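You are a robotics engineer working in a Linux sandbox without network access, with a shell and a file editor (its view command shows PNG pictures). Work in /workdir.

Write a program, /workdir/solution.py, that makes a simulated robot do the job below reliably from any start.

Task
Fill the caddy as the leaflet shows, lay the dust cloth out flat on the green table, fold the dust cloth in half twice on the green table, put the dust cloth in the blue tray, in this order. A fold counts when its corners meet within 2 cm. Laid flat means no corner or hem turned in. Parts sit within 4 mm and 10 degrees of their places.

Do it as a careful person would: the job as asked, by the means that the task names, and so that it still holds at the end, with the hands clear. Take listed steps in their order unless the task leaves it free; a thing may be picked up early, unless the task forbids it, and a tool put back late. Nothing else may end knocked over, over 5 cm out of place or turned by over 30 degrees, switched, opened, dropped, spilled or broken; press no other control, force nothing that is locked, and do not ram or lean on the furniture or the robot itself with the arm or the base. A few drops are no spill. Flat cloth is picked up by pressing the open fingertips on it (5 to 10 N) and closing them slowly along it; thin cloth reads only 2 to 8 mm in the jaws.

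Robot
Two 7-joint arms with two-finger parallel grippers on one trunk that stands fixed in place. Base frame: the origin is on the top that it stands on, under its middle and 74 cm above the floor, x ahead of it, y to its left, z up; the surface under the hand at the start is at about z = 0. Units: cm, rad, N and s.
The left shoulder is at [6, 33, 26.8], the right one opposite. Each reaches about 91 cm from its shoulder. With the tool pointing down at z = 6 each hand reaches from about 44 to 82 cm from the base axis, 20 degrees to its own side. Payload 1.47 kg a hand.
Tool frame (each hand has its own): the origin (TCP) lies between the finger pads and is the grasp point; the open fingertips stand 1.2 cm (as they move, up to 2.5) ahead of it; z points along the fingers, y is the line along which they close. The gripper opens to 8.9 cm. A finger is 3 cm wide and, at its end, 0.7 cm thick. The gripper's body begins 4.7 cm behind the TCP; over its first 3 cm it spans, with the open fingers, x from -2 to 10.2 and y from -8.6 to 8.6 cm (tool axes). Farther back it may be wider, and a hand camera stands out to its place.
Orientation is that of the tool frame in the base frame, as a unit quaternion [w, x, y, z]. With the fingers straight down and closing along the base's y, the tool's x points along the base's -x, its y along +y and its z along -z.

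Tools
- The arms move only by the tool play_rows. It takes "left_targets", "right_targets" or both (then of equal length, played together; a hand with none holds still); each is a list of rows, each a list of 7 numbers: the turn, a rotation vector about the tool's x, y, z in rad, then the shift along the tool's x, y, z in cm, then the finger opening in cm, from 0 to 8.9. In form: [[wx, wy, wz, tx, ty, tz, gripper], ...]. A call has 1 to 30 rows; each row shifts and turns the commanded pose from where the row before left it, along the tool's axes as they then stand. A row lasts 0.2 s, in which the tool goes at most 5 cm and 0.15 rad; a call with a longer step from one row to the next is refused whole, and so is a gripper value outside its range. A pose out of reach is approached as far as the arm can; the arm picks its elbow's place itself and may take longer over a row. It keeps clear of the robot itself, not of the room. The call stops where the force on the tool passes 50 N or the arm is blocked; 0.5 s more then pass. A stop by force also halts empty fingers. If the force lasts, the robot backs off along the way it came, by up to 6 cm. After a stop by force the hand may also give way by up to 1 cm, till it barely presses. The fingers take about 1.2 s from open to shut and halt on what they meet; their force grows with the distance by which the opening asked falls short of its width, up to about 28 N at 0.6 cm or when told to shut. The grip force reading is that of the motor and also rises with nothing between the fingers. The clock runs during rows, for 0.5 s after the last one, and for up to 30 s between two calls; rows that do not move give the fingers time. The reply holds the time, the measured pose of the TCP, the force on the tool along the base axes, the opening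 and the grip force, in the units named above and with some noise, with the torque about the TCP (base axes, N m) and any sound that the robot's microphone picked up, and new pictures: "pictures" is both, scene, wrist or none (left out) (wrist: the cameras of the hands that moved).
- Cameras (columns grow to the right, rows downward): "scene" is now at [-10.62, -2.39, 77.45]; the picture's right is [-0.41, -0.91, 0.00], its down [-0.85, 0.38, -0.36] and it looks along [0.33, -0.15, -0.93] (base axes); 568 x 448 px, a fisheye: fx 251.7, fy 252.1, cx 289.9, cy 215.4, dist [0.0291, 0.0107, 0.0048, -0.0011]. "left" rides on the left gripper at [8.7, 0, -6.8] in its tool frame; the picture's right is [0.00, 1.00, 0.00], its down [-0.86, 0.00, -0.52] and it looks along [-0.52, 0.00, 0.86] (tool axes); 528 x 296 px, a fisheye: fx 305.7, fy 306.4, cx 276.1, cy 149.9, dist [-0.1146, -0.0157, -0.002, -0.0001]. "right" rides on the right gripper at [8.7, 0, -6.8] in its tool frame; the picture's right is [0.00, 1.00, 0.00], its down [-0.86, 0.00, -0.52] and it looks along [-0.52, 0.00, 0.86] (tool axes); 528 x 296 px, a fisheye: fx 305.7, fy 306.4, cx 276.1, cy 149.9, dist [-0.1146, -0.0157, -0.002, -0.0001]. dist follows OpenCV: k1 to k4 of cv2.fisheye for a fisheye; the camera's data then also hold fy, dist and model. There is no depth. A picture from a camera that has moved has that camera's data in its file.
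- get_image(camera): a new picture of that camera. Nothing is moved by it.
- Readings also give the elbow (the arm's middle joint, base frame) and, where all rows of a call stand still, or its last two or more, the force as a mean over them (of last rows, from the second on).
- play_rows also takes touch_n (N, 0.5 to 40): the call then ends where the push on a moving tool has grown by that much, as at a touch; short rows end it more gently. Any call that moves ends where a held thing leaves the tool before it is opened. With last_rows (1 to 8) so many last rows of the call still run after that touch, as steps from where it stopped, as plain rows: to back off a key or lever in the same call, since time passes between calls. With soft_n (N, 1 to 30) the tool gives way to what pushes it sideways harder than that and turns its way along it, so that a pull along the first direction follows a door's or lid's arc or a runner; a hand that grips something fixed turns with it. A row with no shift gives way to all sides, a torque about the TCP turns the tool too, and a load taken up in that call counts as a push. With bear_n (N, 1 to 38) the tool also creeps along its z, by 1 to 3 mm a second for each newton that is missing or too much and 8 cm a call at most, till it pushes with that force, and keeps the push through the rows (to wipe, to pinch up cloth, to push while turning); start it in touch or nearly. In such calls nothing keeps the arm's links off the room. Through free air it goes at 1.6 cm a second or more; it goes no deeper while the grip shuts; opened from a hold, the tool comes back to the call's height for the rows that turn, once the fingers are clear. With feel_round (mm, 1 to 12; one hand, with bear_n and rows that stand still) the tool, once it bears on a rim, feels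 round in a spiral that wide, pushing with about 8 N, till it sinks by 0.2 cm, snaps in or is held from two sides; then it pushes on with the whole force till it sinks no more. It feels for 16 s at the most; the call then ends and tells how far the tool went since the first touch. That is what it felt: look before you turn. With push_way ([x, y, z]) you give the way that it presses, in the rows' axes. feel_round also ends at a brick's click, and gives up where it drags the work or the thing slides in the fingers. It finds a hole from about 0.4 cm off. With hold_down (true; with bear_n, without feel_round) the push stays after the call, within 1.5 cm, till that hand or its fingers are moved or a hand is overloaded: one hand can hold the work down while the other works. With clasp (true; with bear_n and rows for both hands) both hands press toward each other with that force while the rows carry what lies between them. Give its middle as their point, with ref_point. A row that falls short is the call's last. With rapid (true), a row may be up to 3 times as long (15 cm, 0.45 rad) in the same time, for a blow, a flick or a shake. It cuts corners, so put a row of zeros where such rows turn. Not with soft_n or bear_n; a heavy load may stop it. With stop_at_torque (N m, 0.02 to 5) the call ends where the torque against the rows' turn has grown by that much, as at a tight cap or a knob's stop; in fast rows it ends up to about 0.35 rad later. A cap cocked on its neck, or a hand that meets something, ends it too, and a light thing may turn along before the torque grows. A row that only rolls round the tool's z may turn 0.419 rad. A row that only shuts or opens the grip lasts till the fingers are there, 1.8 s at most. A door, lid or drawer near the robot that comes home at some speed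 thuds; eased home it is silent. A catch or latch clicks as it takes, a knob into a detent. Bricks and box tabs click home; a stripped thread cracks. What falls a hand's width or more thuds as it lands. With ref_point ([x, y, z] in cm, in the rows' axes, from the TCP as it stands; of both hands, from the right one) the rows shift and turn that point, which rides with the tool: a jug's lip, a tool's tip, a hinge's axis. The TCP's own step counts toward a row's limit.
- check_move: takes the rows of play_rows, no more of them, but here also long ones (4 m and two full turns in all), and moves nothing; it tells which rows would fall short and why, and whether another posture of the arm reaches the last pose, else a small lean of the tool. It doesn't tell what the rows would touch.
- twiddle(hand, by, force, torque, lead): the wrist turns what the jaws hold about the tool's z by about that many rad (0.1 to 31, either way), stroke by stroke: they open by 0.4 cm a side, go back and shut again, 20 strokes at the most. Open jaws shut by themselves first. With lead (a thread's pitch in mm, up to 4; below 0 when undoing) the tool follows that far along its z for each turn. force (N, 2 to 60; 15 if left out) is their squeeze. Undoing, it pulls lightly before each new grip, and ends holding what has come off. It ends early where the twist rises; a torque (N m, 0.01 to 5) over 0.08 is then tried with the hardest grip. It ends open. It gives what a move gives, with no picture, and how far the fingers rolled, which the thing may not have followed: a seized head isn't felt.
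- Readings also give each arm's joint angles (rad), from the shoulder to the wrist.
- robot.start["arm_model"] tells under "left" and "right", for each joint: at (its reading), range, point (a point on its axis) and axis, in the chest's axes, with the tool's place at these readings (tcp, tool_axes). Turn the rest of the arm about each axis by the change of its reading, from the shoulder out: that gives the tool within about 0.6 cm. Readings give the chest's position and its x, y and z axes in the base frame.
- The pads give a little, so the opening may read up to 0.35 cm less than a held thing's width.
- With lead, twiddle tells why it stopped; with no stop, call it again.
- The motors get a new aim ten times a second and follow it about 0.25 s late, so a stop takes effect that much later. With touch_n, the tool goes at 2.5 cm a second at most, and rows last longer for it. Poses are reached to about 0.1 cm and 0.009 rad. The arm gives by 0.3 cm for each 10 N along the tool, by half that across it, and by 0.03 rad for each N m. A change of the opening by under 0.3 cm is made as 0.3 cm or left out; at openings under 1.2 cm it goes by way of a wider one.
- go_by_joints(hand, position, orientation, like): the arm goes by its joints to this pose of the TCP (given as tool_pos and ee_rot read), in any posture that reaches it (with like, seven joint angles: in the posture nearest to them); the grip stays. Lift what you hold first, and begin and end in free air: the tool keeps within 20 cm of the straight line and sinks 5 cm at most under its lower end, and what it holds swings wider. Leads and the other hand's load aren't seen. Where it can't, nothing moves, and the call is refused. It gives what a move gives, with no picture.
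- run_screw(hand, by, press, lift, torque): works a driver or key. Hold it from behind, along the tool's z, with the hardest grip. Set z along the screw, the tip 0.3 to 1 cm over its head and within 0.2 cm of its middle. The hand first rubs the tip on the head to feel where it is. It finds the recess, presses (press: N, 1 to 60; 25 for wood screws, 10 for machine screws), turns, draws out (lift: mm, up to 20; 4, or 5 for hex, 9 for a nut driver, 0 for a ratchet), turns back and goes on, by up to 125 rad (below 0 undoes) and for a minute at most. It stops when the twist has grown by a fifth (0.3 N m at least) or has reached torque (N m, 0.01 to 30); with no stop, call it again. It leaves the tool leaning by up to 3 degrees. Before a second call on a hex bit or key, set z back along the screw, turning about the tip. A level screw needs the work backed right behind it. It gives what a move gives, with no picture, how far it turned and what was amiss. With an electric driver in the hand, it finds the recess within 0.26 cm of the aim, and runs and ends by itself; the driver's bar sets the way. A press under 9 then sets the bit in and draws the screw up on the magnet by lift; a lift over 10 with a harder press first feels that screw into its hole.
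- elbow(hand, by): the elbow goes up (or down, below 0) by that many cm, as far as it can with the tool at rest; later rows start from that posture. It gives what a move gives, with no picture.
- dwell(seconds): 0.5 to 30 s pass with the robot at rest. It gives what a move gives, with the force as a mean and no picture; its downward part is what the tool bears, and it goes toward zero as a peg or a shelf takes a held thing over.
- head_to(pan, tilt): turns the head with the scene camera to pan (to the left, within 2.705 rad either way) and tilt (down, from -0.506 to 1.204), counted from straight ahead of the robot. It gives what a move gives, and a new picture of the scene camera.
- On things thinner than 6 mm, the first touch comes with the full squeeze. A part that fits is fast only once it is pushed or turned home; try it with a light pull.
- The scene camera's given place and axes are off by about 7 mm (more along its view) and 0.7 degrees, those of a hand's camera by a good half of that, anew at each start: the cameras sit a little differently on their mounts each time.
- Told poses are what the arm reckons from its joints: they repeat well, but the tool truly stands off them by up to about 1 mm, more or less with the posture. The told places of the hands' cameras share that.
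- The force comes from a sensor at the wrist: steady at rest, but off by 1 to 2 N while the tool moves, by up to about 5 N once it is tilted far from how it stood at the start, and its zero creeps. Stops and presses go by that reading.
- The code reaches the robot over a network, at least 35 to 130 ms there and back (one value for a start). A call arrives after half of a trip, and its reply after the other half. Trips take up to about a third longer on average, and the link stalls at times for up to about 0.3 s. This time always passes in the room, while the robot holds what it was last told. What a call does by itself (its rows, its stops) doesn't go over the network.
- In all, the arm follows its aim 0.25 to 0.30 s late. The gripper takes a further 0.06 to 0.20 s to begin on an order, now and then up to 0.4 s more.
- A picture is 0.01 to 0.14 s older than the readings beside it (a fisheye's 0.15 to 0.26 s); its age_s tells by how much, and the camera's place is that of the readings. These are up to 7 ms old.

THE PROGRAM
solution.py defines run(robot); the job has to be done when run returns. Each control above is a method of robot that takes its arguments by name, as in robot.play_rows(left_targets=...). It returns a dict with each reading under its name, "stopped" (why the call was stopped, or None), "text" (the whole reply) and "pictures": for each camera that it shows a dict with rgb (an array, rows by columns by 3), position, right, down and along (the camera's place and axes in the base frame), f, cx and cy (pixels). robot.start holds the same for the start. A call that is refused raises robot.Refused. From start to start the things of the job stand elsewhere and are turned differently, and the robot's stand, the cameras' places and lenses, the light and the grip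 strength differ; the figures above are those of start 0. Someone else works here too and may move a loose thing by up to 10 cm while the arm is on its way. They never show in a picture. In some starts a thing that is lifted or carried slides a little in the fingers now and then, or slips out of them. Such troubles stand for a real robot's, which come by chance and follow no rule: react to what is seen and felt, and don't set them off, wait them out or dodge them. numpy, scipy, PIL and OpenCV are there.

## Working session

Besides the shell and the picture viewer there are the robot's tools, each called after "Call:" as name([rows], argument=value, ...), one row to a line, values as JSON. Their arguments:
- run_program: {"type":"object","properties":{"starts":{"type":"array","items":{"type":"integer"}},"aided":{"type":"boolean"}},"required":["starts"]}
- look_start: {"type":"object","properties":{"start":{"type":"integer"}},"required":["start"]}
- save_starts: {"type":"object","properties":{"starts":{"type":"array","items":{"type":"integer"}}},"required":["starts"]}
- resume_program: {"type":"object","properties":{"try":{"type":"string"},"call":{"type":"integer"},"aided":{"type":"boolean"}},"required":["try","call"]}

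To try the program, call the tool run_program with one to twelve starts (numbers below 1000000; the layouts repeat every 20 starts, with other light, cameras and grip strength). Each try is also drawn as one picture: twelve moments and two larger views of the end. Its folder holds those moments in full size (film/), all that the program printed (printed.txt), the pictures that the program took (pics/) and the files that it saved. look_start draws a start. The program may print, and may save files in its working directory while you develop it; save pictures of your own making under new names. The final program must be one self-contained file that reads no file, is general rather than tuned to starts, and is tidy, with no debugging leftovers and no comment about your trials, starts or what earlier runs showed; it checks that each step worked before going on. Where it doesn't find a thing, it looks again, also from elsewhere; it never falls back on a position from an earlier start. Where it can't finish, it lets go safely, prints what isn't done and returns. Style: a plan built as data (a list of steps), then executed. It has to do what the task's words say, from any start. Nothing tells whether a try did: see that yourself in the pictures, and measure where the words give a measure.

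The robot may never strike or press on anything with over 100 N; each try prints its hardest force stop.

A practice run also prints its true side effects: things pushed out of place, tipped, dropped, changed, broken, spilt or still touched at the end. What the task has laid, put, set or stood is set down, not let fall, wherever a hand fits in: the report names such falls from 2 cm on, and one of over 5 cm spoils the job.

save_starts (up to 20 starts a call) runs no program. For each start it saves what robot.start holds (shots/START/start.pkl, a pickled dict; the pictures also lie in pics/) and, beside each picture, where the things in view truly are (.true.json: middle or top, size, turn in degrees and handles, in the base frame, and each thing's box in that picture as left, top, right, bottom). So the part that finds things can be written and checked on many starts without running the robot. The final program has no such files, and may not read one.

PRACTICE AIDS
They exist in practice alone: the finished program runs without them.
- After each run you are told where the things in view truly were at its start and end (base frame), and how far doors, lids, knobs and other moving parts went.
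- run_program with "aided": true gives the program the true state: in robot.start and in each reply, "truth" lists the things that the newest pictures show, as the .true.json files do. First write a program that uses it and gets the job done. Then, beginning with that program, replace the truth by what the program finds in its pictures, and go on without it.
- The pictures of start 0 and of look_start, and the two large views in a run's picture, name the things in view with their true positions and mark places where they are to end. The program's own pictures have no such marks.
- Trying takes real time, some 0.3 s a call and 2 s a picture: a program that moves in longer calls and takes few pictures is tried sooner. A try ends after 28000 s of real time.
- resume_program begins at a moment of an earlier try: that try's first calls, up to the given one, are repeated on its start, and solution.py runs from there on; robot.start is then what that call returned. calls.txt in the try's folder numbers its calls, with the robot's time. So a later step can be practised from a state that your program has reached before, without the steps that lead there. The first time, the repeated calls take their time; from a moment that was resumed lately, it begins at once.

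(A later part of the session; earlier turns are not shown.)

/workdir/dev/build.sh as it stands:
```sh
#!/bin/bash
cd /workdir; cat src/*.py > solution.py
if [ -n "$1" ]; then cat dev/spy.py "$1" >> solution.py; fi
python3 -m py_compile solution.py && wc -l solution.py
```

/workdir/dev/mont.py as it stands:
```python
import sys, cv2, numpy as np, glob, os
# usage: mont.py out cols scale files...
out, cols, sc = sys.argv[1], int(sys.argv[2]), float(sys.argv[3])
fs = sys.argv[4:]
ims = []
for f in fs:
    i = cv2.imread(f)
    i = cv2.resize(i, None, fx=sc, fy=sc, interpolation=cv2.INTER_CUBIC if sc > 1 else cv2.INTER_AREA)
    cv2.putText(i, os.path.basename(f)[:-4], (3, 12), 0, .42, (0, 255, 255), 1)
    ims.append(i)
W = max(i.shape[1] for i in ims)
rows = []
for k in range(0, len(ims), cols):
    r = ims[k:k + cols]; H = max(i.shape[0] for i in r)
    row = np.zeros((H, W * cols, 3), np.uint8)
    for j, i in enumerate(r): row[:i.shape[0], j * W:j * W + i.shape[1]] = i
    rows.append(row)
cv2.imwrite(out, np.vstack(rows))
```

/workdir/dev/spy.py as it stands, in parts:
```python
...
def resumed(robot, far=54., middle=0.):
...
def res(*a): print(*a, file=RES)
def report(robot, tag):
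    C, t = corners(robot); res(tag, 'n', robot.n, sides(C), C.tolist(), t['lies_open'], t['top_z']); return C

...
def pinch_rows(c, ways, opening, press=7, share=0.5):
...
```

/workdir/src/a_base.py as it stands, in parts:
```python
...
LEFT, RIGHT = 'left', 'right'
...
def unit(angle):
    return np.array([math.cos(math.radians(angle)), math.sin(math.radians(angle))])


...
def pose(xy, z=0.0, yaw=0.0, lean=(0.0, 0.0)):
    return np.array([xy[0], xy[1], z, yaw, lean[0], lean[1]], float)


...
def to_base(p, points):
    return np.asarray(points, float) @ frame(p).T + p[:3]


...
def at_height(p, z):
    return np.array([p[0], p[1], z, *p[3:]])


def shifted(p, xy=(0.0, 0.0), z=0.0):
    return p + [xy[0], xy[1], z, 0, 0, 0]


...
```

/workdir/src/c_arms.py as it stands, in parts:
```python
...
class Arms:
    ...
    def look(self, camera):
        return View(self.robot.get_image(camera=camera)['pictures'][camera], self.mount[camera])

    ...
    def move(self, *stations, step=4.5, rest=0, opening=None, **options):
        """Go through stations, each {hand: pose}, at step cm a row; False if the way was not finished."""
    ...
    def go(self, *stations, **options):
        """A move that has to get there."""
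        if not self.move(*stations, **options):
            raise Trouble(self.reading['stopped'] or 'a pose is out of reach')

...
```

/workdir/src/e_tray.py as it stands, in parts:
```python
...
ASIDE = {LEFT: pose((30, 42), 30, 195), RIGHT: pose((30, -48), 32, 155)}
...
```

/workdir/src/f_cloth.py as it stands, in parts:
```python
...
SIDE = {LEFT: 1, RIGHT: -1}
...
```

View /workdir/my/a.png

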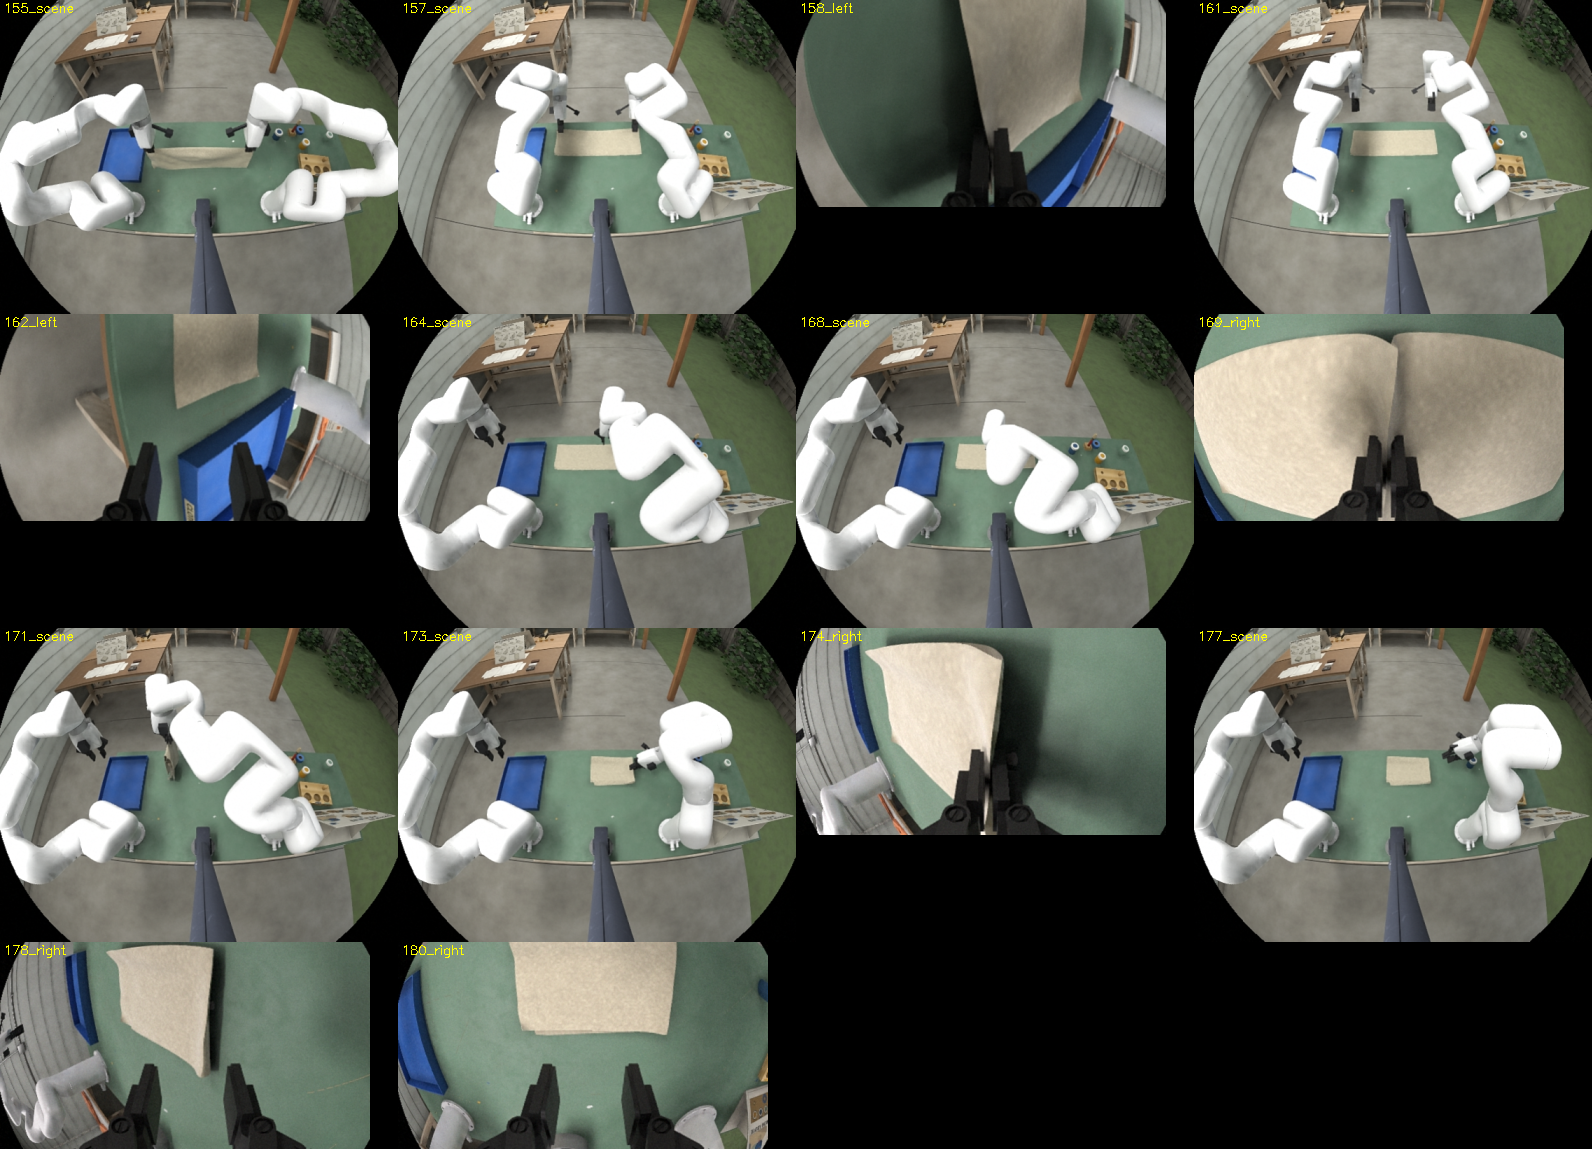

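```bash
cd /workdir
cd runs/025_start3/pics; python3 /workdir/dev/mont.py /workdir/my/a.png 2 1.5 180_right.png 174_right.png 178_right.png 169_right.png
```

```text
(no output)
```

View /workdir/my/a.png

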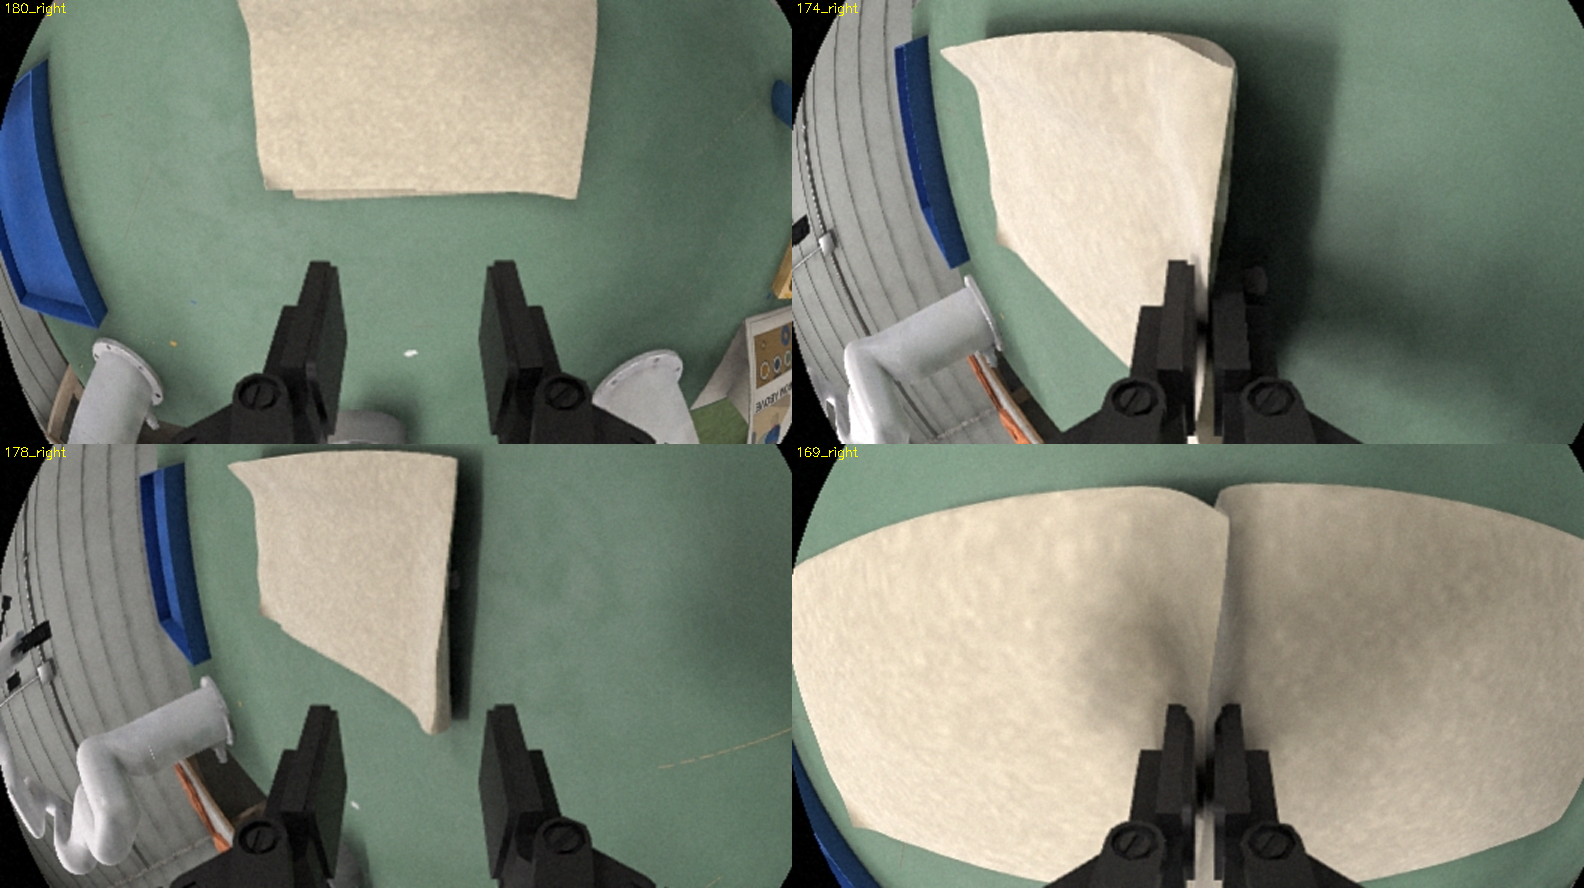

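```bash
cd /workdir && cat >> dev/spy.py <<'E'
def tip_pose(xy, z, yaw, lean):
    p = pose(xy, z, yaw, lean); d = p[:3] - to_base(p, (0, 0, -2.6)); return shifted(p, d[:2], d[2])
E
cat > dev/tail_e.py <<'E'
def run(robot):
    robot, arms, tray, c = resumed(robot)
    C = report(robot, 'flat')
    st = {RIGHT: pose((C[0, :2] + C[3, :2]) / 2 + (1.9, 0), 2.9, 180), LEFT: pose((C[1, :2] + C[2, :2]) / 2 - (1.9, 0), 2.9, 180)}
    arms.go({LEFT: at_height(st[LEFT], 14)}, {h: at_height(p, 8) for h, p in st.items()}); arms.go(st, step=1)
    res(pinch_rows(c, {h: unit(0) for h in SIDE}, 5.6, share=0))
    D = report(robot, 'pinched')
    at = lambda y, z, pitch=0: {h: tip_pose((st[h][0], y), z, 180, (0, -pitch)) for h in SIDE}
    arms.go(at(0, 23), at(-24, 22.5, 15), step=2.5, rest=3)
    report(robot, 'hang')
    arms.go(at(-23, 20, 15), at(-15, 15, 20), at(0, 3, 35), at(3, 1, 38), step=1.5)
    report(robot, 'laid')
    arms.move(at(5, 2.6, 38), step=0.6, opening={h: 4 for h in SIDE}); arms.move(at(9, 9, 30), at(5, 14, 0))
    C = report(robot, 'opened'); arms.look(LEFT); arms.look(RIGHT)
    hem = C.mean(0)[:2]
    st = {LEFT: pose(hem + (0, 22.2 - 2.1), 3.2, 270), RIGHT: pose(hem + (0, 1.9), 3.2, 90)}
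    arms.go({LEFT: pose((45, 20), 16, 180), RIGHT: pose((28, -12), 16, 180)}, {h: at_height(p, 12) for h, p in st.items()}, {h: at_height(p, 6) for h, p in st.items()}, opening={h: 5.6 for h in SIDE}); arms.go(st, step=1)
    res(pinch_rows(c, {h: unit(0) for h in SIDE}, 5.6, share=0))
    report(robot, 'pinched')
    at = lambda x, z, pitch=0: {h: tip_pose((x, st[h][1]), z, st[h][3], (-pitch, 0)) for h in SIDE}
    arms.go(at(36, 17), at(24, 16, 10), step=2.5, rest=3)
    report(robot, 'hang')
    arms.go(at(25, 13.5, 10), at(32, 9, 20), at(41, 2.5, 40), at(44, 1.2, 45), step=1.5)
    report(robot, 'laid')
    arms.move(at(46, 3.2, 45), step=0.6, opening={h: 4 for h in SIDE}); arms.move(at(51, 9, 40))
    report(robot, 'opened'); arms.look(LEFT); arms.look(RIGHT)
    arms.go({h: pose((40, SIDE[h] * 30), 25, 180) for h in SIDE}); report(robot, 'free')
E
dev/build.sh dev/tail_e.py
```

```text
1160 solution.py
```

Call:
resume_program(try="runs/024_start3", call=114, aided=true)

```text
start 3: the program ran to its end; ended at 298 s after 29 calls; force stops 0; side effects: none; picture: runs/026_start3/film.png
truly, at the start (base frame, cm): touch-up caddy middle [24.1, -62.4, 2.7], turned 83.0 degrees; green paint sample middle [42.5, -78.0, 3.0], turned 52.0 degrees; blue paint sample middle [43.0, -42.0, 3.0], turned -106.0 degrees; yellow paint sample middle [36.9, -57.7, 3.0], turned -135.0 degrees; small tape roll middle [47.8, -59.2, 1.2], turned -169.0 degrees; round sash brush middle [46.0, -53.0, 6.9], turned 90.0 degrees; dust cloth middle [29.3, -24.2, 2.4], its own corners [[40.2, -14.4, 0.5], [27.5, -13.0, 0.1], [23.5, -18.0, 0.1], [27.0, -32.5, 0.5]], 22% lying open; green table top [24.0, -20.0, 0.0], turned 90.0 degrees; blue tray top [23.3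, 9.7, 0.4], turned 94.0 degrees; leaflet middle [5.2, -69.0, 13.3], turned 90.0 degrees; blue tray middle [23.3, 9.7, 1.8], turned 94.0 degrees
truly, at the end (base frame, cm): touch-up caddy middle [24.1, -62.4, 2.7], turned 83.0 degrees; green paint sample middle [42.5, -78.0, 3.0], turned 52.0 degrees; blue paint sample middle [43.0, -42.0, 3.0], turned -106.0 degrees; yellow paint sample middle [36.9, -57.7, 3.0], turned -135.0 degrees; small tape roll middle [47.8, -59.2, 1.2], turned -169.0 degrees; round sash brush middle [46.0, -53.0, 6.9], turned 90.0 degrees; dust cloth middle [38.0, -6.8, 0.5], its own corners [[30.9, -17.4, 0.4], [31.9, -17.7, 0.1], [31.2, -17.9, 0.4], [32.1, -15.6, 0.4]], 27% lying open; green table top [24.0, -20.0, 0.0], turned 90.0 degrees; blue tray top [32.7, 42.0, 0.4], turned 90.0 degrees; blue tray middle [32.7, 42.0, 1.8], turned 90.0 degrees
```

```bash
cd /workdir; cat runs/026_start3/res.txt; cd runs/026_start3/pics; python3 /workdir/dev/mont.py /workdir/my/a.png 4 0.7 $(ls *.png | tail -12)
```

```text
flat n 1 [31.1 30.9 44.4 44.7 54.6 54. ] [[20.4, -21.0, 0.1], [51.5, -21.2, 0.1], [52.4, 23.2, 0.1], [21.5, 23.7, 1.3]] 1.0 1.3
[0.24, 0.24]
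pinched n 5 [31.1 30.9 40.2 40.4 51.2 50.6] [[20.5, -18.7, 0.1], [51.6, -19.2, 0.1], [52.8, 21.0, 0.1], [21.9, 21.7, 1.3]] 0.92 2.0
hang n 7 [30.8 31.   0.5  2.5 31.1 30.7] [[20.6, -26.5, 2.0], [51.4, -25.2, 1.8], [51.7, -25.2, 1.4], [20.7, -24.0, 2.1]] 0.09 24.2
laid n 9 [30.9 31.4  3.3  3.4 31.4 31.3] [[20.9, -17.3, 0.1], [51.8, -17.5, 0.1], [52.1, -14.2, 0.1], [20.7, -13.9, 0.1]] 0.5 2.7
opened n 12 [30.9 31.4  3.3  3.4 31.4 31.3] [[20.9, -17.3, 0.1], [51.8, -17.5, 0.1], [52.1, -14.2, 0.1], [20.7, -13.9, 0.1]] 0.52 0.9
[0.6, 0.72]
pinched n 18 [26.8 27.4  3.3  3.5 27.3 27.3] [[23.2, -17.4, 0.1], [50.0, -17.1, 0.1], [50.3, -13.8, 0.1], [22.9, -13.9, 0.1]] 0.45 2.3
hang n 20 [2.6 1.5 1.8 3.3 1.9 2.5] [[22.1, -17.7, 2.8], [24.6, -17.2, 2.4], [23.1, -16.3, 1.9], [23.6, -14.9, 2.1]] 0.07 17.7
laid n 22 [1.5 2.3 1.1 2.2 0.5 2. ] [[30.9, -17.4, 1.0], [32.0, -17.7, 0.1], [31.2, -17.8, 0.9], [32.1, -15.7, 0.4]] 0.25 2.7
opened n 25 [1.1 2.5 0.8 2.2 0.6 2.1] [[30.9, -17.4, 0.4], [31.9, -17.7, 0.1], [31.2, -17.9, 0.4], [32.1, -15.6, 0.4]] 0.27 2.5
free n 29 [1.1 2.5 0.8 2.2 0.6 2.1] [[30.9, -17.4, 0.4], [31.9, -17.7, 0.1], [31.2, -17.9, 0.4], [32.1, -15.6, 0.4]] 0.27 2.5
```

View /workdir/my/a.png

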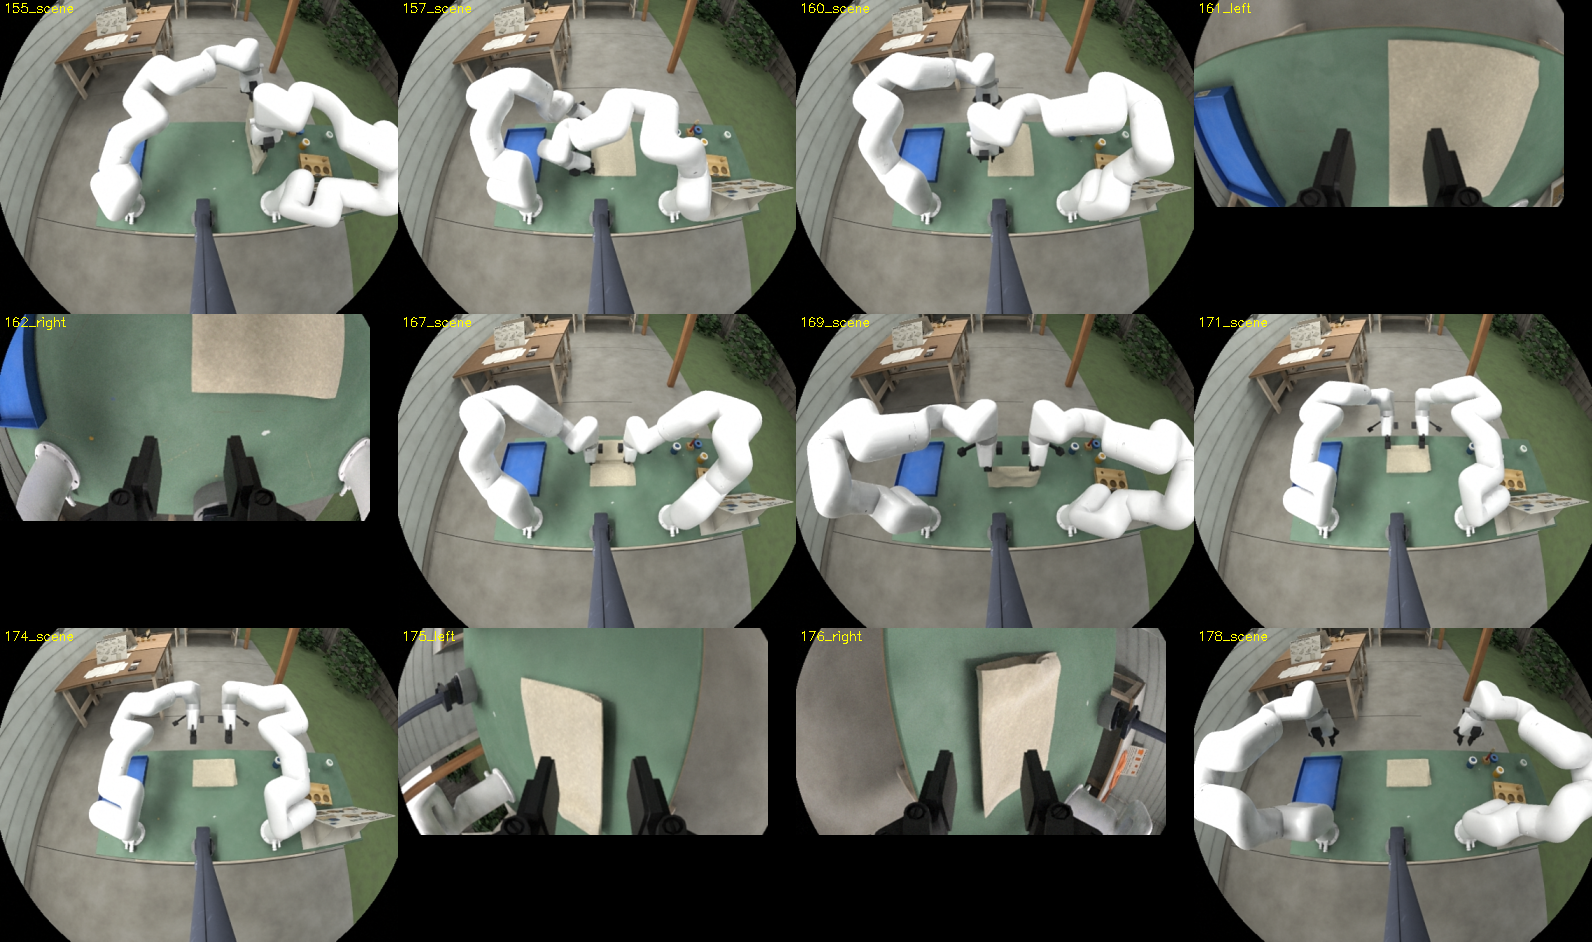

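```bash
cd /workdir
cat > dev/tail_e.py <<'E'
def run(robot):
    robot, arms, tray, c = resumed(robot)
    st = {h: arms.pose(h) for h in SIDE}
    at = lambda y, z, pitch=0: {h: tip_pose((st[h][0], y), z, 180, (0, -pitch)) for h in SIDE}
    for k, (way, step) in enumerate(((0, 1.5), (0, 3), (1, 1.5), (1, 3), (2, 1.5), (2, 3))):
        arms.go(at(0, 23), at(-26, 22.5, 20), step=2.5, rest=3)
        report(robot, 'hang')
        path = [(at(-25, 21.8, 20), at(-16, 19.3, 20), at(-10, 16, 25), at(3, 2.5, 35), at(5, 1, 38)),
                (at(-14, 18, 20), at(3, 2.5, 35), at(5, 1, 38)),
                (at(-18, 18.5, 30), at(3, 2.5, 38), at(5, 1, 38))][way]
        arms.go(*path, step=step)
        report(robot, f'laid {way} {step}')
E
dev/build.sh dev/tail_e.py
```

```text
1145 solution.py
```

Call:
resume_program(try="runs/026_start3", call=120, aided=true)

```text
start 3: the program ran to its end; ended at 318 s after 24 calls; force stops 0; side effects: kit cloth is still touched; picture: runs/027_start3/film.png
truly, at the start (base frame, cm): touch-up caddy middle [24.1, -62.4, 2.7], turned 83.0 degrees; green paint sample middle [42.5, -78.0, 3.0], turned 52.0 degrees; blue paint sample middle [43.0, -42.0, 3.0], turned -106.0 degrees; yellow paint sample middle [36.9, -57.7, 3.0], turned -135.0 degrees; small tape roll middle [47.8, -59.2, 1.2], turned -169.0 degrees; round sash brush middle [46.0, -53.0, 6.9], turned 90.0 degrees; dust cloth middle [29.3, -24.2, 2.4], its own corners [[40.2, -14.4, 0.5], [27.5, -13.0, 0.1], [23.5, -18.0, 0.1], [27.0, -32.5, 0.5]], 22% lying open; green table top [24.0, -20.0, 0.0], turned 90.0 degrees; blue tray top [23.3, 9.7, 0.4], turned 94.0 degrees; leaflet middle [5.2, -69.0, 13.3], turned 90.0 degrees; blue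 tray middle [23.3, 9.7, 1.8], turned 94.0 degrees
truly, at the end (base frame, cm): touch-up caddy middle [24.1, -62.4, 2.7], turned 83.0 degrees; green paint sample middle [42.5, -78.0, 3.0], turned 52.0 degrees; blue paint sample middle [43.0, -42.0, 3.0], turned -106.0 degrees; yellow paint sample middle [36.9, -57.7, 3.0], turned -135.0 degrees; small tape roll middle [47.8, -59.2, 1.2], turned -169.0 degrees; round sash brush middle [46.0, -53.0, 6.9], turned 90.0 degrees; dust cloth middle [36.7, -4.9, 0.3], its own corners [[20.9, -15.4, 0.6], [51.7, -15.4, 0.3], [52.1, -15.5, 0.1], [20.7, -15.5, 0.1]], 50% lying open; green table top [24.0, -20.0, 0.0], turned 90.0 degrees; blue tray top [32.7, 42.0, 0.4], turned 90.0 degrees; blue tray middle [32.7, 42.0, 1.8], turned 90.0 degrees
```

```bash
cd /workdir; cat runs/027_start3/res.txt; head -3 runs/027_start3/log.txt
```

```text
hang n 2 [30.7 31.1  0.6  3.3 31.  30.8] [[20.9, -29.1, 2.4], [51.6, -27.7, 2.5], [51.9, -27.7, 2.0], [20.9, -25.8, 2.2]] 0.1 24.4
laid 0 1.5 n 4 [30.8 31.3  0.4  0.5 31.1 31. ] [[21.1, -15.5, 0.6], [51.9, -15.3, 0.3], [52.2, -15.3, 0.1], [20.9, -15.6, 0.1]] 0.5 2.6
hang n 6 [30.8 31.1  0.7  2.7 31.1 30.8] [[20.9, -29.0, 2.4], [51.7, -27.5, 2.5], [52.0, -27.5, 1.9], [20.9, -26.3, 1.9]] 0.1 24.4
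laid 0 3 n 8 [30.9 31.3  0.4  0.5 31.2 31. ] [[21.0, -15.6, 0.6], [51.9, -15.3, 0.3], [52.2, -15.4, 0.1], [20.9, -15.8, 0.1]] 0.5 2.5
hang n 10 [30.8 31.1  0.5  2.6 31.  30.9] [[20.8, -28.8, 2.5], [51.6, -27.6, 2.4], [51.8, -27.6, 1.9], [20.7, -26.2, 2.0]] 0.1 24.5
laid 1 1.5 n 12 [30.7 31.3  0.5  0.5 31.1 30.9] [[21.1, -15.6, 0.6], [51.8, -15.5, 0.3], [52.2, -15.4, 0.1], [20.9, -15.7, 0.1]] 0.5 2.5
hang n 14 [30.7 31.2  0.6  2.2 31.1 30.8] [[20.8, -28.7, 2.5], [51.5, -27.6, 2.5], [51.9, -27.6, 2.0], [20.7, -26.5, 2.1]] 0.09 24.5
laid 1 3 n 16 [30.8 31.4  0.4  0.5 31.2 31. ] [[20.9, -15.5, 0.6], [51.7, -15.5, 0.3], [52.1, -15.5, 0.1], [20.7, -15.6, 0.1]] 0.5 2.5
hang n 18 [30.7 31.2  0.6  2.2 31.1 30.8] [[20.8, -28.7, 2.5], [51.5, -27.6, 2.4], [51.9, -27.6, 1.9], [20.7, -26.5, 2.1]] 0.09 24.5
laid 2 1.5 n 20 [30.8 31.4  0.5  0.6 31.2 31. ] [[20.9, -15.4, 0.6], [51.7, -15.3, 0.3], [52.1, -15.6, 0.1], [20.7, -15.6, 0.1]] 0.5 2.5
hang n 22 [30.7 31.2  0.7  1.9 31.1 30.8] [[20.9, -28.7, 2.5], [51.6, -27.3, 2.6], [52.0, -27.3, 2.0], [20.8, -26.8, 2.1]] 0.1 24.5
laid 2 3 n 24 [30.8 31.4  0.5  0.5 31.2 31. ] [[20.9, -15.4, 0.6], [51.7, -15.4, 0.3], [52.1, -15.5, 0.1], [20.7, -15.5, 0.1]] 0.5 2.7
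1  t260 l[49.9,-25.1,24.9,180.1,0.3,-20.2] F[-0.1,-0.8,0.2] w0.24 e[22,15,45] r[22.8,-25.0,25.0,180.1,-0.1,-20.0] F[0.3,-0.5,-0.3] w0.24 e[-3,-50,49] 
2 report>corners PIC scene
3  t266 l[50.0,6.6,3.2,180.0,-0.0,-37.9] F[0.3,-0.5,0.2] w0.24 e[22,28,51] r[23.0,6.6,3.1,179.5,-0.2,-37.9] F[0.5,-0.1,0.6] w0.24 e[13,-12,47] 
```

```bash
cd /workdir
cat > dev/tail_e.py <<'E'
def run(robot):
    robot, arms, tray, c = resumed(robot)
    st = {h: arms.pose(h) for h in SIDE}
    at = lambda y, z, pitch=0: {h: tip_pose((st[h][0], y), z, 180, (0, -pitch)) for h in SIDE}
    arms.move(at(7, 2.6, 38), step=0.6, opening={h: 4 for h in SIDE}); arms.move(at(11, 9, 30), at(5, 14, 0))
    C = report(robot, 'opened')
    hem = C.mean(0)[:2]
    st = {LEFT: pose(hem + (0, 22.2 - 2.1), 3.2, 270), RIGHT: pose(hem + (0, 1.9), 3.2, 90)}
    arms.go({LEFT: pose((45, 20), 16, 180), RIGHT: pose((28, -12), 16, 180)}, {h: at_height(p, 12) for h, p in st.items()}, {h: at_height(p, 6) for h, p in st.items()}, opening={h: 5.6 for h in SIDE}); arms.go(st, step=1)
    res(pinch_rows(c, {h: unit(0) for h in SIDE}, 5.6, share=0))
    report(robot, 'pinched')
    at = lambda x, z, pitch=0: {h: tip_pose((x, st[h][1]), z, st[h][3], (-pitch, 0)) for h in SIDE}
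    arms.go(at(36, 17), at(22, 15.5, 15), step=2.5, rest=3)
    report(robot, 'hang')
    arms.go(at(33, 11, 20), at(42, 2.5, 40), at(45, 1.0, 45), step=2)
    report(robot, 'laid')
    arms.move(at(47, 3.0, 45), step=0.6, opening={h: 4 for h in SIDE}); arms.move(at(52, 9, 40))
    C = report(robot, 'opened')
    arms.go({LEFT: pose((44, 10), 14, 180), RIGHT: pose((44, -20), 14, 180)}, {RIGHT: ASIDE[RIGHT], LEFT: pose((44, -4), 12, 90)}, opening={LEFT: 6}); arms.look(LEFT)
    hem = C.mean(0)[:2]
    low = pose(hem + (15.2 - 1.2, 11.1), 3.4, 90)
    arms.go({LEFT: at_height(low, 7)}); arms.go({LEFT: low}, step=1); arms.look(LEFT)
    res(pinch_rows(c, {LEFT: unit(0)}, 6, share=0))
    report(robot, 'pinched'); arms.look(LEFT)
    wall = 30.0
    at = lambda y, z, pitch=0: {LEFT: tip_pose((32.7, y), z, 180, (0, -pitch))}
    arms.go({LEFT: shifted(at_height(low, 20), (-6, 0))}, at(wall - 6, 17, 10), at(wall - 4, 15, 15), step=2.5, rest=3)
    report(robot, 'hang')
    arms.go(at(wall + 6, 12, 20), at(wall + 14, 5.5, 25), at(wall + 18, 1.7, 25), step=2)
    report(robot, 'laid'); arms.look(LEFT)
    arms.move(at(wall + 18.7, 3.0, 25), step=0.4, opening={LEFT: 2.5}); arms.move(at(wall + 20, 6, 25), at(wall + 20, 10, 25))
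    arms.go({LEFT: pose((30, 42), 22, 180)}, rest=1); arms.look(LEFT)
    report(robot, 'free')
E
dev/build.sh dev/tail_e.py
```

```text
1166 solution.py
```

Call:
resume_program(try="runs/027_start3", call=144, aided=true)

```text
start 3: the program crashed; ended at 371 s after 23 calls; force stops 0; side effects: none; picture: runs/028_start3/film.png
truly, at the start (base frame, cm): touch-up caddy middle [24.1, -62.4, 2.7], turned 83.0 degrees; green paint sample middle [42.5, -78.0, 3.0], turned 52.0 degrees; blue paint sample middle [43.0, -42.0, 3.0], turned -106.0 degrees; yellow paint sample middle [36.9, -57.7, 3.0], turned -135.0 degrees; small tape roll middle [47.8, -59.2, 1.2], turned -169.0 degrees; round sash brush middle [46.0, -53.0, 6.9], turned 90.0 degrees; dust cloth middle [29.3, -24.2, 2.4], its own corners [[40.2, -14.4, 0.5], [27.5, -13.0, 0.1], [23.5, -18.0, 0.1], [27.0, -32.5, 0.5]], 22% lying open; green table top [24.0, -20.0, 0.0], turned 90.0 degrees; blue tray top [23.3, 9.7, 0.4], turned 94.0 degrees; leaflet middle [5.2, -69.0, 13.3], turned 90.0 degrees; blue tray middle [23.3, 9.7, 1.8], turned 94.0 degrees
truly, at the end (base frame, cm): touch-up caddy middle [24.1, -62.4, 2.7], turned 83.0 degrees; green paint sample middle [42.5, -78.0, 3.0], turned 52.0 degrees; blue paint sample middle [43.0, -42.0, 3.0], turned -106.0 degrees; yellow paint sample middle [36.9, -57.7, 3.0], turned -135.0 degrees; small tape roll middle [47.8, -59.2, 1.2], turned -169.0 degrees; round sash brush middle [46.0, -53.0, 6.9], turned 90.0 degrees; dust cloth middle [40.2, -5.2, 0.4], its own corners [[33.6, -16.1, 0.9], [34.1, -16.0, 0.1], [32.6, -15.5, 0.2], [32.7, -16.0, 0.2]], 25% lying open; green table top [24.0, -20.0, 0.0], turned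 90.0 degrees; blue tray top [32.7, 42.0, 0.4], turned 90.0 degrees; leaflet middle [5.2, -69.0, 13.3], turned 90.0 degrees
Traceback (most recent call last):
  File "solution.py", line 1160, in run
    arms.go({LEFT: shifted(at_height(low, 20), (-6, 0))}, at(wall - 6, 17, 10), at(wall - 4, 15, 15), step=2.5, rest=3)
    ~~~~~~~^^^^^^^^^^^^^^^^^^^^^^^^^^^^^^^^^^^^^^^^^^^^^^^^^^^^^^^^^^^^^^^^^^^^^^^^^^^^^^^^^^^^^^^^^^^^^^^^^^^^^^^^^^^^
  File "solution.py", line 491, in go
    raise Trouble(self.reading['stopped'] or 'a pose is out of reach')
<run_path>.Trouble: stopped in row 3 (left hand): the held thing left the tool; the commanded pose is now the measured one
```

```bash
cd /workdir; cat runs/028_start3/res.txt; cd runs/028_start3/pics; python3 /workdir/dev/mont.py /workdir/my/a.png 3 0.9 $(ls *left.png | tail -5) $(ls *scene.png | tail -3 | head -1)
```

```text
opened n 3 [30.8 31.4  0.5  0.5 31.2 31. ] [[20.9, -15.4, 0.6], [51.7, -15.4, 0.3], [52.1, -15.5, 0.1], [20.7, -15.5, 0.1]] 0.52 1.1
[0.68, 0.36]
pinched n 7 [26.5 27.1  0.6  0.5 27.  26.6] [[23.2, -15.6, 0.6], [49.7, -15.4, 0.3], [50.2, -15.6, 0.1], [23.1, -15.7, 0.1]] 0.45 2.7
hang n 9 [4.7 2.1 1.5 2.  3.6 3.6] [[19.9, -16.1, 3.2], [24.5, -15.1, 2.7], [23.2, -15.5, 2.0], [21.1, -15.7, 1.6]] 0.08 17.1
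laid n 11 [1.1 0.5 1.6 1.1 1.1 1.7] [[32.0, -16.0, 0.9], [32.8, -16.0, 0.1], [31.3, -15.5, 0.2], [31.1, -16.0, 0.2]] 0.26 2.3
opened n 14 [1.1 0.5 1.7 1.1 1.2 1.7] [[31.9, -15.9, 0.9], [32.7, -15.9, 0.1], [31.1, -15.4, 0.2], [31.0, -15.9, 0.2]] 0.27 2.2
[0.0]
pinched n 21 [0.9 0.5 1.6 1.3 1.4 1.4] [[33.7, -16.1, 0.9], [34.1, -16.0, 0.1], [32.6, -15.5, 0.2], [32.7, -16.0, 0.1]] 0.25 2.0
```

View /workdir/my/a.png

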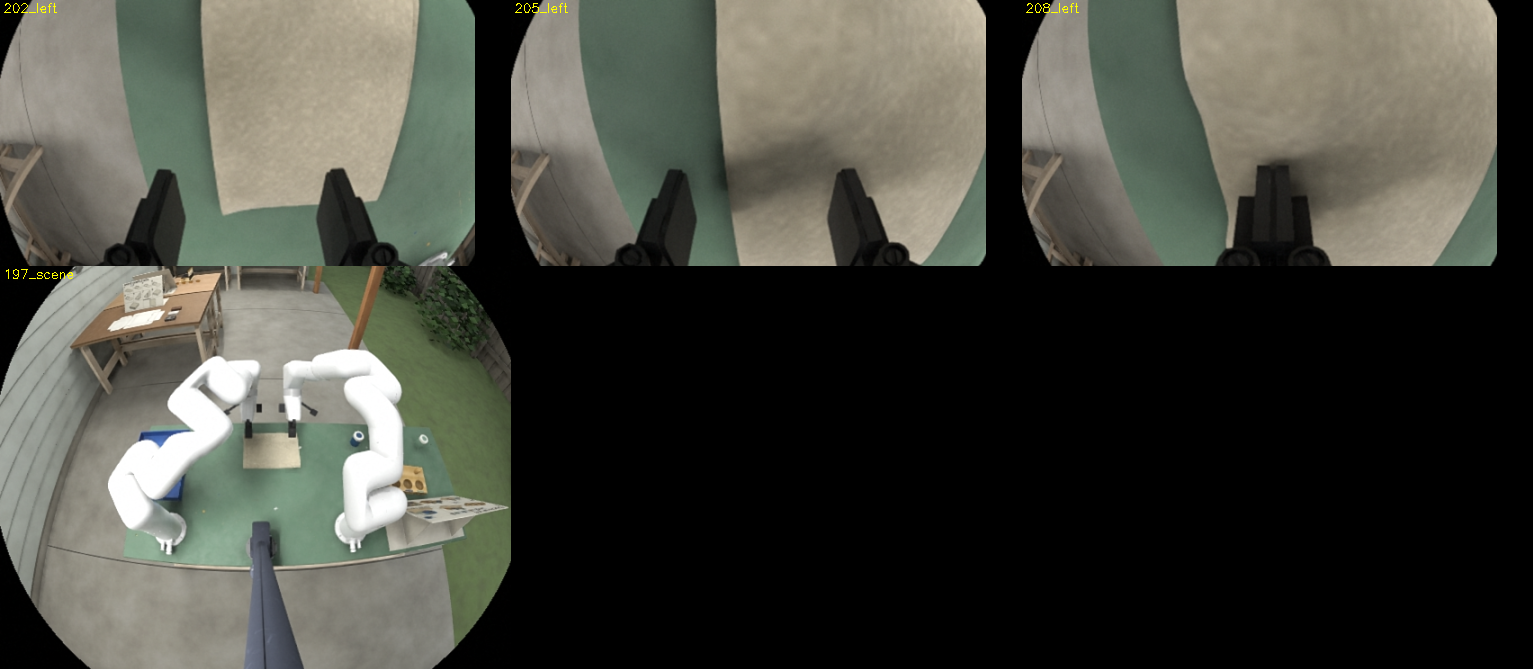

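```bash
cd /workdir && python3 - <<'E'
s=open('dev/tail_e.py').read()
s=s.replace("opening={h: 5.6 for h in SIDE}); arms.go(st, step=1)","opening={h: 7 for h in SIDE}); arms.go(st, step=1)").replace("for h in SIDE}, 5.6, share=0","for h in SIDE}, 7, share=0")
s=s.replace("opening={LEFT: 6})","opening={LEFT: 7})").replace("(15.2 - 1.2, 11.1)","(15.0 - 4.6, 11.1)").replace("{LEFT: unit(0)}, 6,","{LEFT: unit(0)}, 7,")
s=s.replace("at(wall - 6, 17, 10), at(wall - 4, 15, 15)","at(wall - 6, 13, 10), at(wall - 4, 11, 10)").replace("arms.go(at(wall + 6, 12, 20), at(wall + 14, 5.5, 25), at(wall + 18, 1.7, 25), step=2)","arms.go(at(wall + 6, 9, 10), at(wall + 13, 6, 0), at(wall + 16, 4.5, -10), at(wall + 13, 1.5, -15), step=2)")
s=s.replace("arms.move(at(wall + 18.7, 3.0, 25), step=0.4, opening={LEFT: 2.5}); arms.move(at(wall + 20, 6, 25), at(wall + 20, 10, 25))","arms.move(at(wall + 15.5, 2.0, -5), step=0.4, opening={LEFT: 6}); arms.move(at(wall + 15.5, 10, 0))")
open('dev/tail_e.py','w').write(s)
E
dev/build.sh dev/tail_e.py
```

```text
1166 solution.py
```

Call:
resume_program(try="runs/027_start3", call=144, aided=true)

```text
start 3: the program ran to its end; ended at 378 s after 32 calls; force stops 0; side effects: none; picture: runs/029_start3/film.png
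truly, at the start (base frame, cm): touch-up caddy middle [24.1, -62.4, 2.7], turned 83.0 degrees; green paint sample middle [42.5, -78.0, 3.0], turned 52.0 degrees; blue paint sample middle [43.0, -42.0, 3.0], turned -106.0 degrees; yellow paint sample middle [36.9, -57.7, 3.0], turned -135.0 degrees; small tape roll middle [47.8, -59.2, 1.2], turned -169.0 degrees; round sash brush middle [46.0, -53.0, 6.9], turned 90.0 degrees; dust cloth middle [29.3, -24.2, 2.4], its own corners [[40.2, -14.4, 0.5], [27.5, -13.0, 0.1], [23.5, -18.0, 0.1], [27.0, -32.5, 0.5]], 22% lying open; green table top [24.0, -20.0, 0.0], turned 90.0 degrees; blue tray top [23.3, 9.7, 0.4], turned 94.0 degrees; leaflet middle [5.2, -69.0, 13.3], turned 90.0 degrees; blue tray middle [23.3, 9.7, 1.8], turned 94.0 degrees
truly, at the end (base frame, cm): touch-up caddy middle [24.1, -62.4, 2.7], turned 83.0 degrees; green paint sample middle [42.5, -78.0, 3.0], turned 52.0 degrees; blue paint sample middle [43.0, -42.0, 3.0], turned -106.0 degrees; yellow paint sample middle [36.9, -57.7, 3.0], turned -135.0 degrees; small tape roll middle [47.8, -59.2, 1.2], turned -169.0 degrees; round sash brush middle [46.0, -53.0, 6.9], turned 90.0 degrees; dust cloth middle [35.8, 39.5, 1.4], its own corners [[46.0, 38.3, 0.7], [46.1, 32.6, 3.4], [46.0, 31.5, 0.7], [37.7, 31.9, 0.8]], 27% lying open; green table top [24.0, -20.0, 0.0], turned 90.0 degrees; blue tray top [32.7, 42.0, 0.4], turned 90.0 degrees; blue tray middle [32.7, 42.0, 1.8], turned 90.0 degrees; leaflet middle [5.2, -69.0, 13.3], turned 90.0 degrees
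```

```bash
cd /workdir; cat runs/029_start3/res.txt; cd runs/029_start3/pics; python3 /workdir/dev/mont.py /workdir/my/a.png 3 0.9 $(ls *left.png | tail -3) $(ls *scene.png | tail -3)
```

```text
opened n 3 [30.8 31.4  0.5  0.5 31.2 31. ] [[20.9, -15.4, 0.6], [51.7, -15.4, 0.3], [52.1, -15.5, 0.1], [20.7, -15.5, 0.1]] 0.52 1.1
[0.36, 0.28]
pinched n 7 [26.  27.2  0.9  0.7 26.9 26.3] [[23.4, -14.7, 0.6], [49.4, -15.2, 0.3], [50.3, -15.3, 0.1], [23.1, -15.0, 0.1]] 0.44 2.9
hang n 9 [3.4 7.7 5.8 9.  8.7 8.8] [[19.9, -14.2, 2.1], [23.3, -14.2, 2.0], [27.7, -10.9, 0.1], [22.0, -5.7, 0.1]] 0.12 17.3
laid n 11 [ 0.3  7.6  4.1 11.1  3.8 11.4] [[31.7, -14.2, 1.3], [31.8, -14.5, 1.2], [30.3, -10.9, 0.1], [25.7, -4.9, 0.1]] 0.28 4.1
opened n 14 [ 0.3  7.6  4.  11.1  3.7 11.4] [[31.7, -14.2, 1.2], [31.8, -14.5, 1.1], [30.3, -10.9, 0.1], [25.7, -4.9, 0.1]] 0.3 4.1
[0.64]
pinched n 21 [ 1.7  7.6  4.1 10.   2.6 11.5] [[31.9, -12.7, 1.4], [32.2, -14.3, 1.7], [30.5, -10.9, 0.1], [26.1, -4.7, 0.1]] 0.27 3.6
hang n 24 [ 7.   7.4  3.8  7.4  6.9 10.4] [[41.8, 21.3, 1.8], [47.1, 16.8, 1.6], [44.0, 15.0, 0.2], [36.7, 16.0, 1.1]] 0.22 12.7
laid n 26 [ 6.5  8.3  2.9 10.3  7.   8.8] [[45.6, 38.5, 0.7], [46.1, 32.6, 3.4], [46.0, 31.5, 0.7], [37.7, 31.9, 0.8]] 0.24 4.8
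free n 32 [ 6.3  8.3  2.9 10.5  6.8  8.8] [[46.0, 38.3, 0.7], [46.1, 32.6, 3.4], [46.0, 31.5, 0.7], [37.7, 31.9, 0.8]] 0.27 5.1
```

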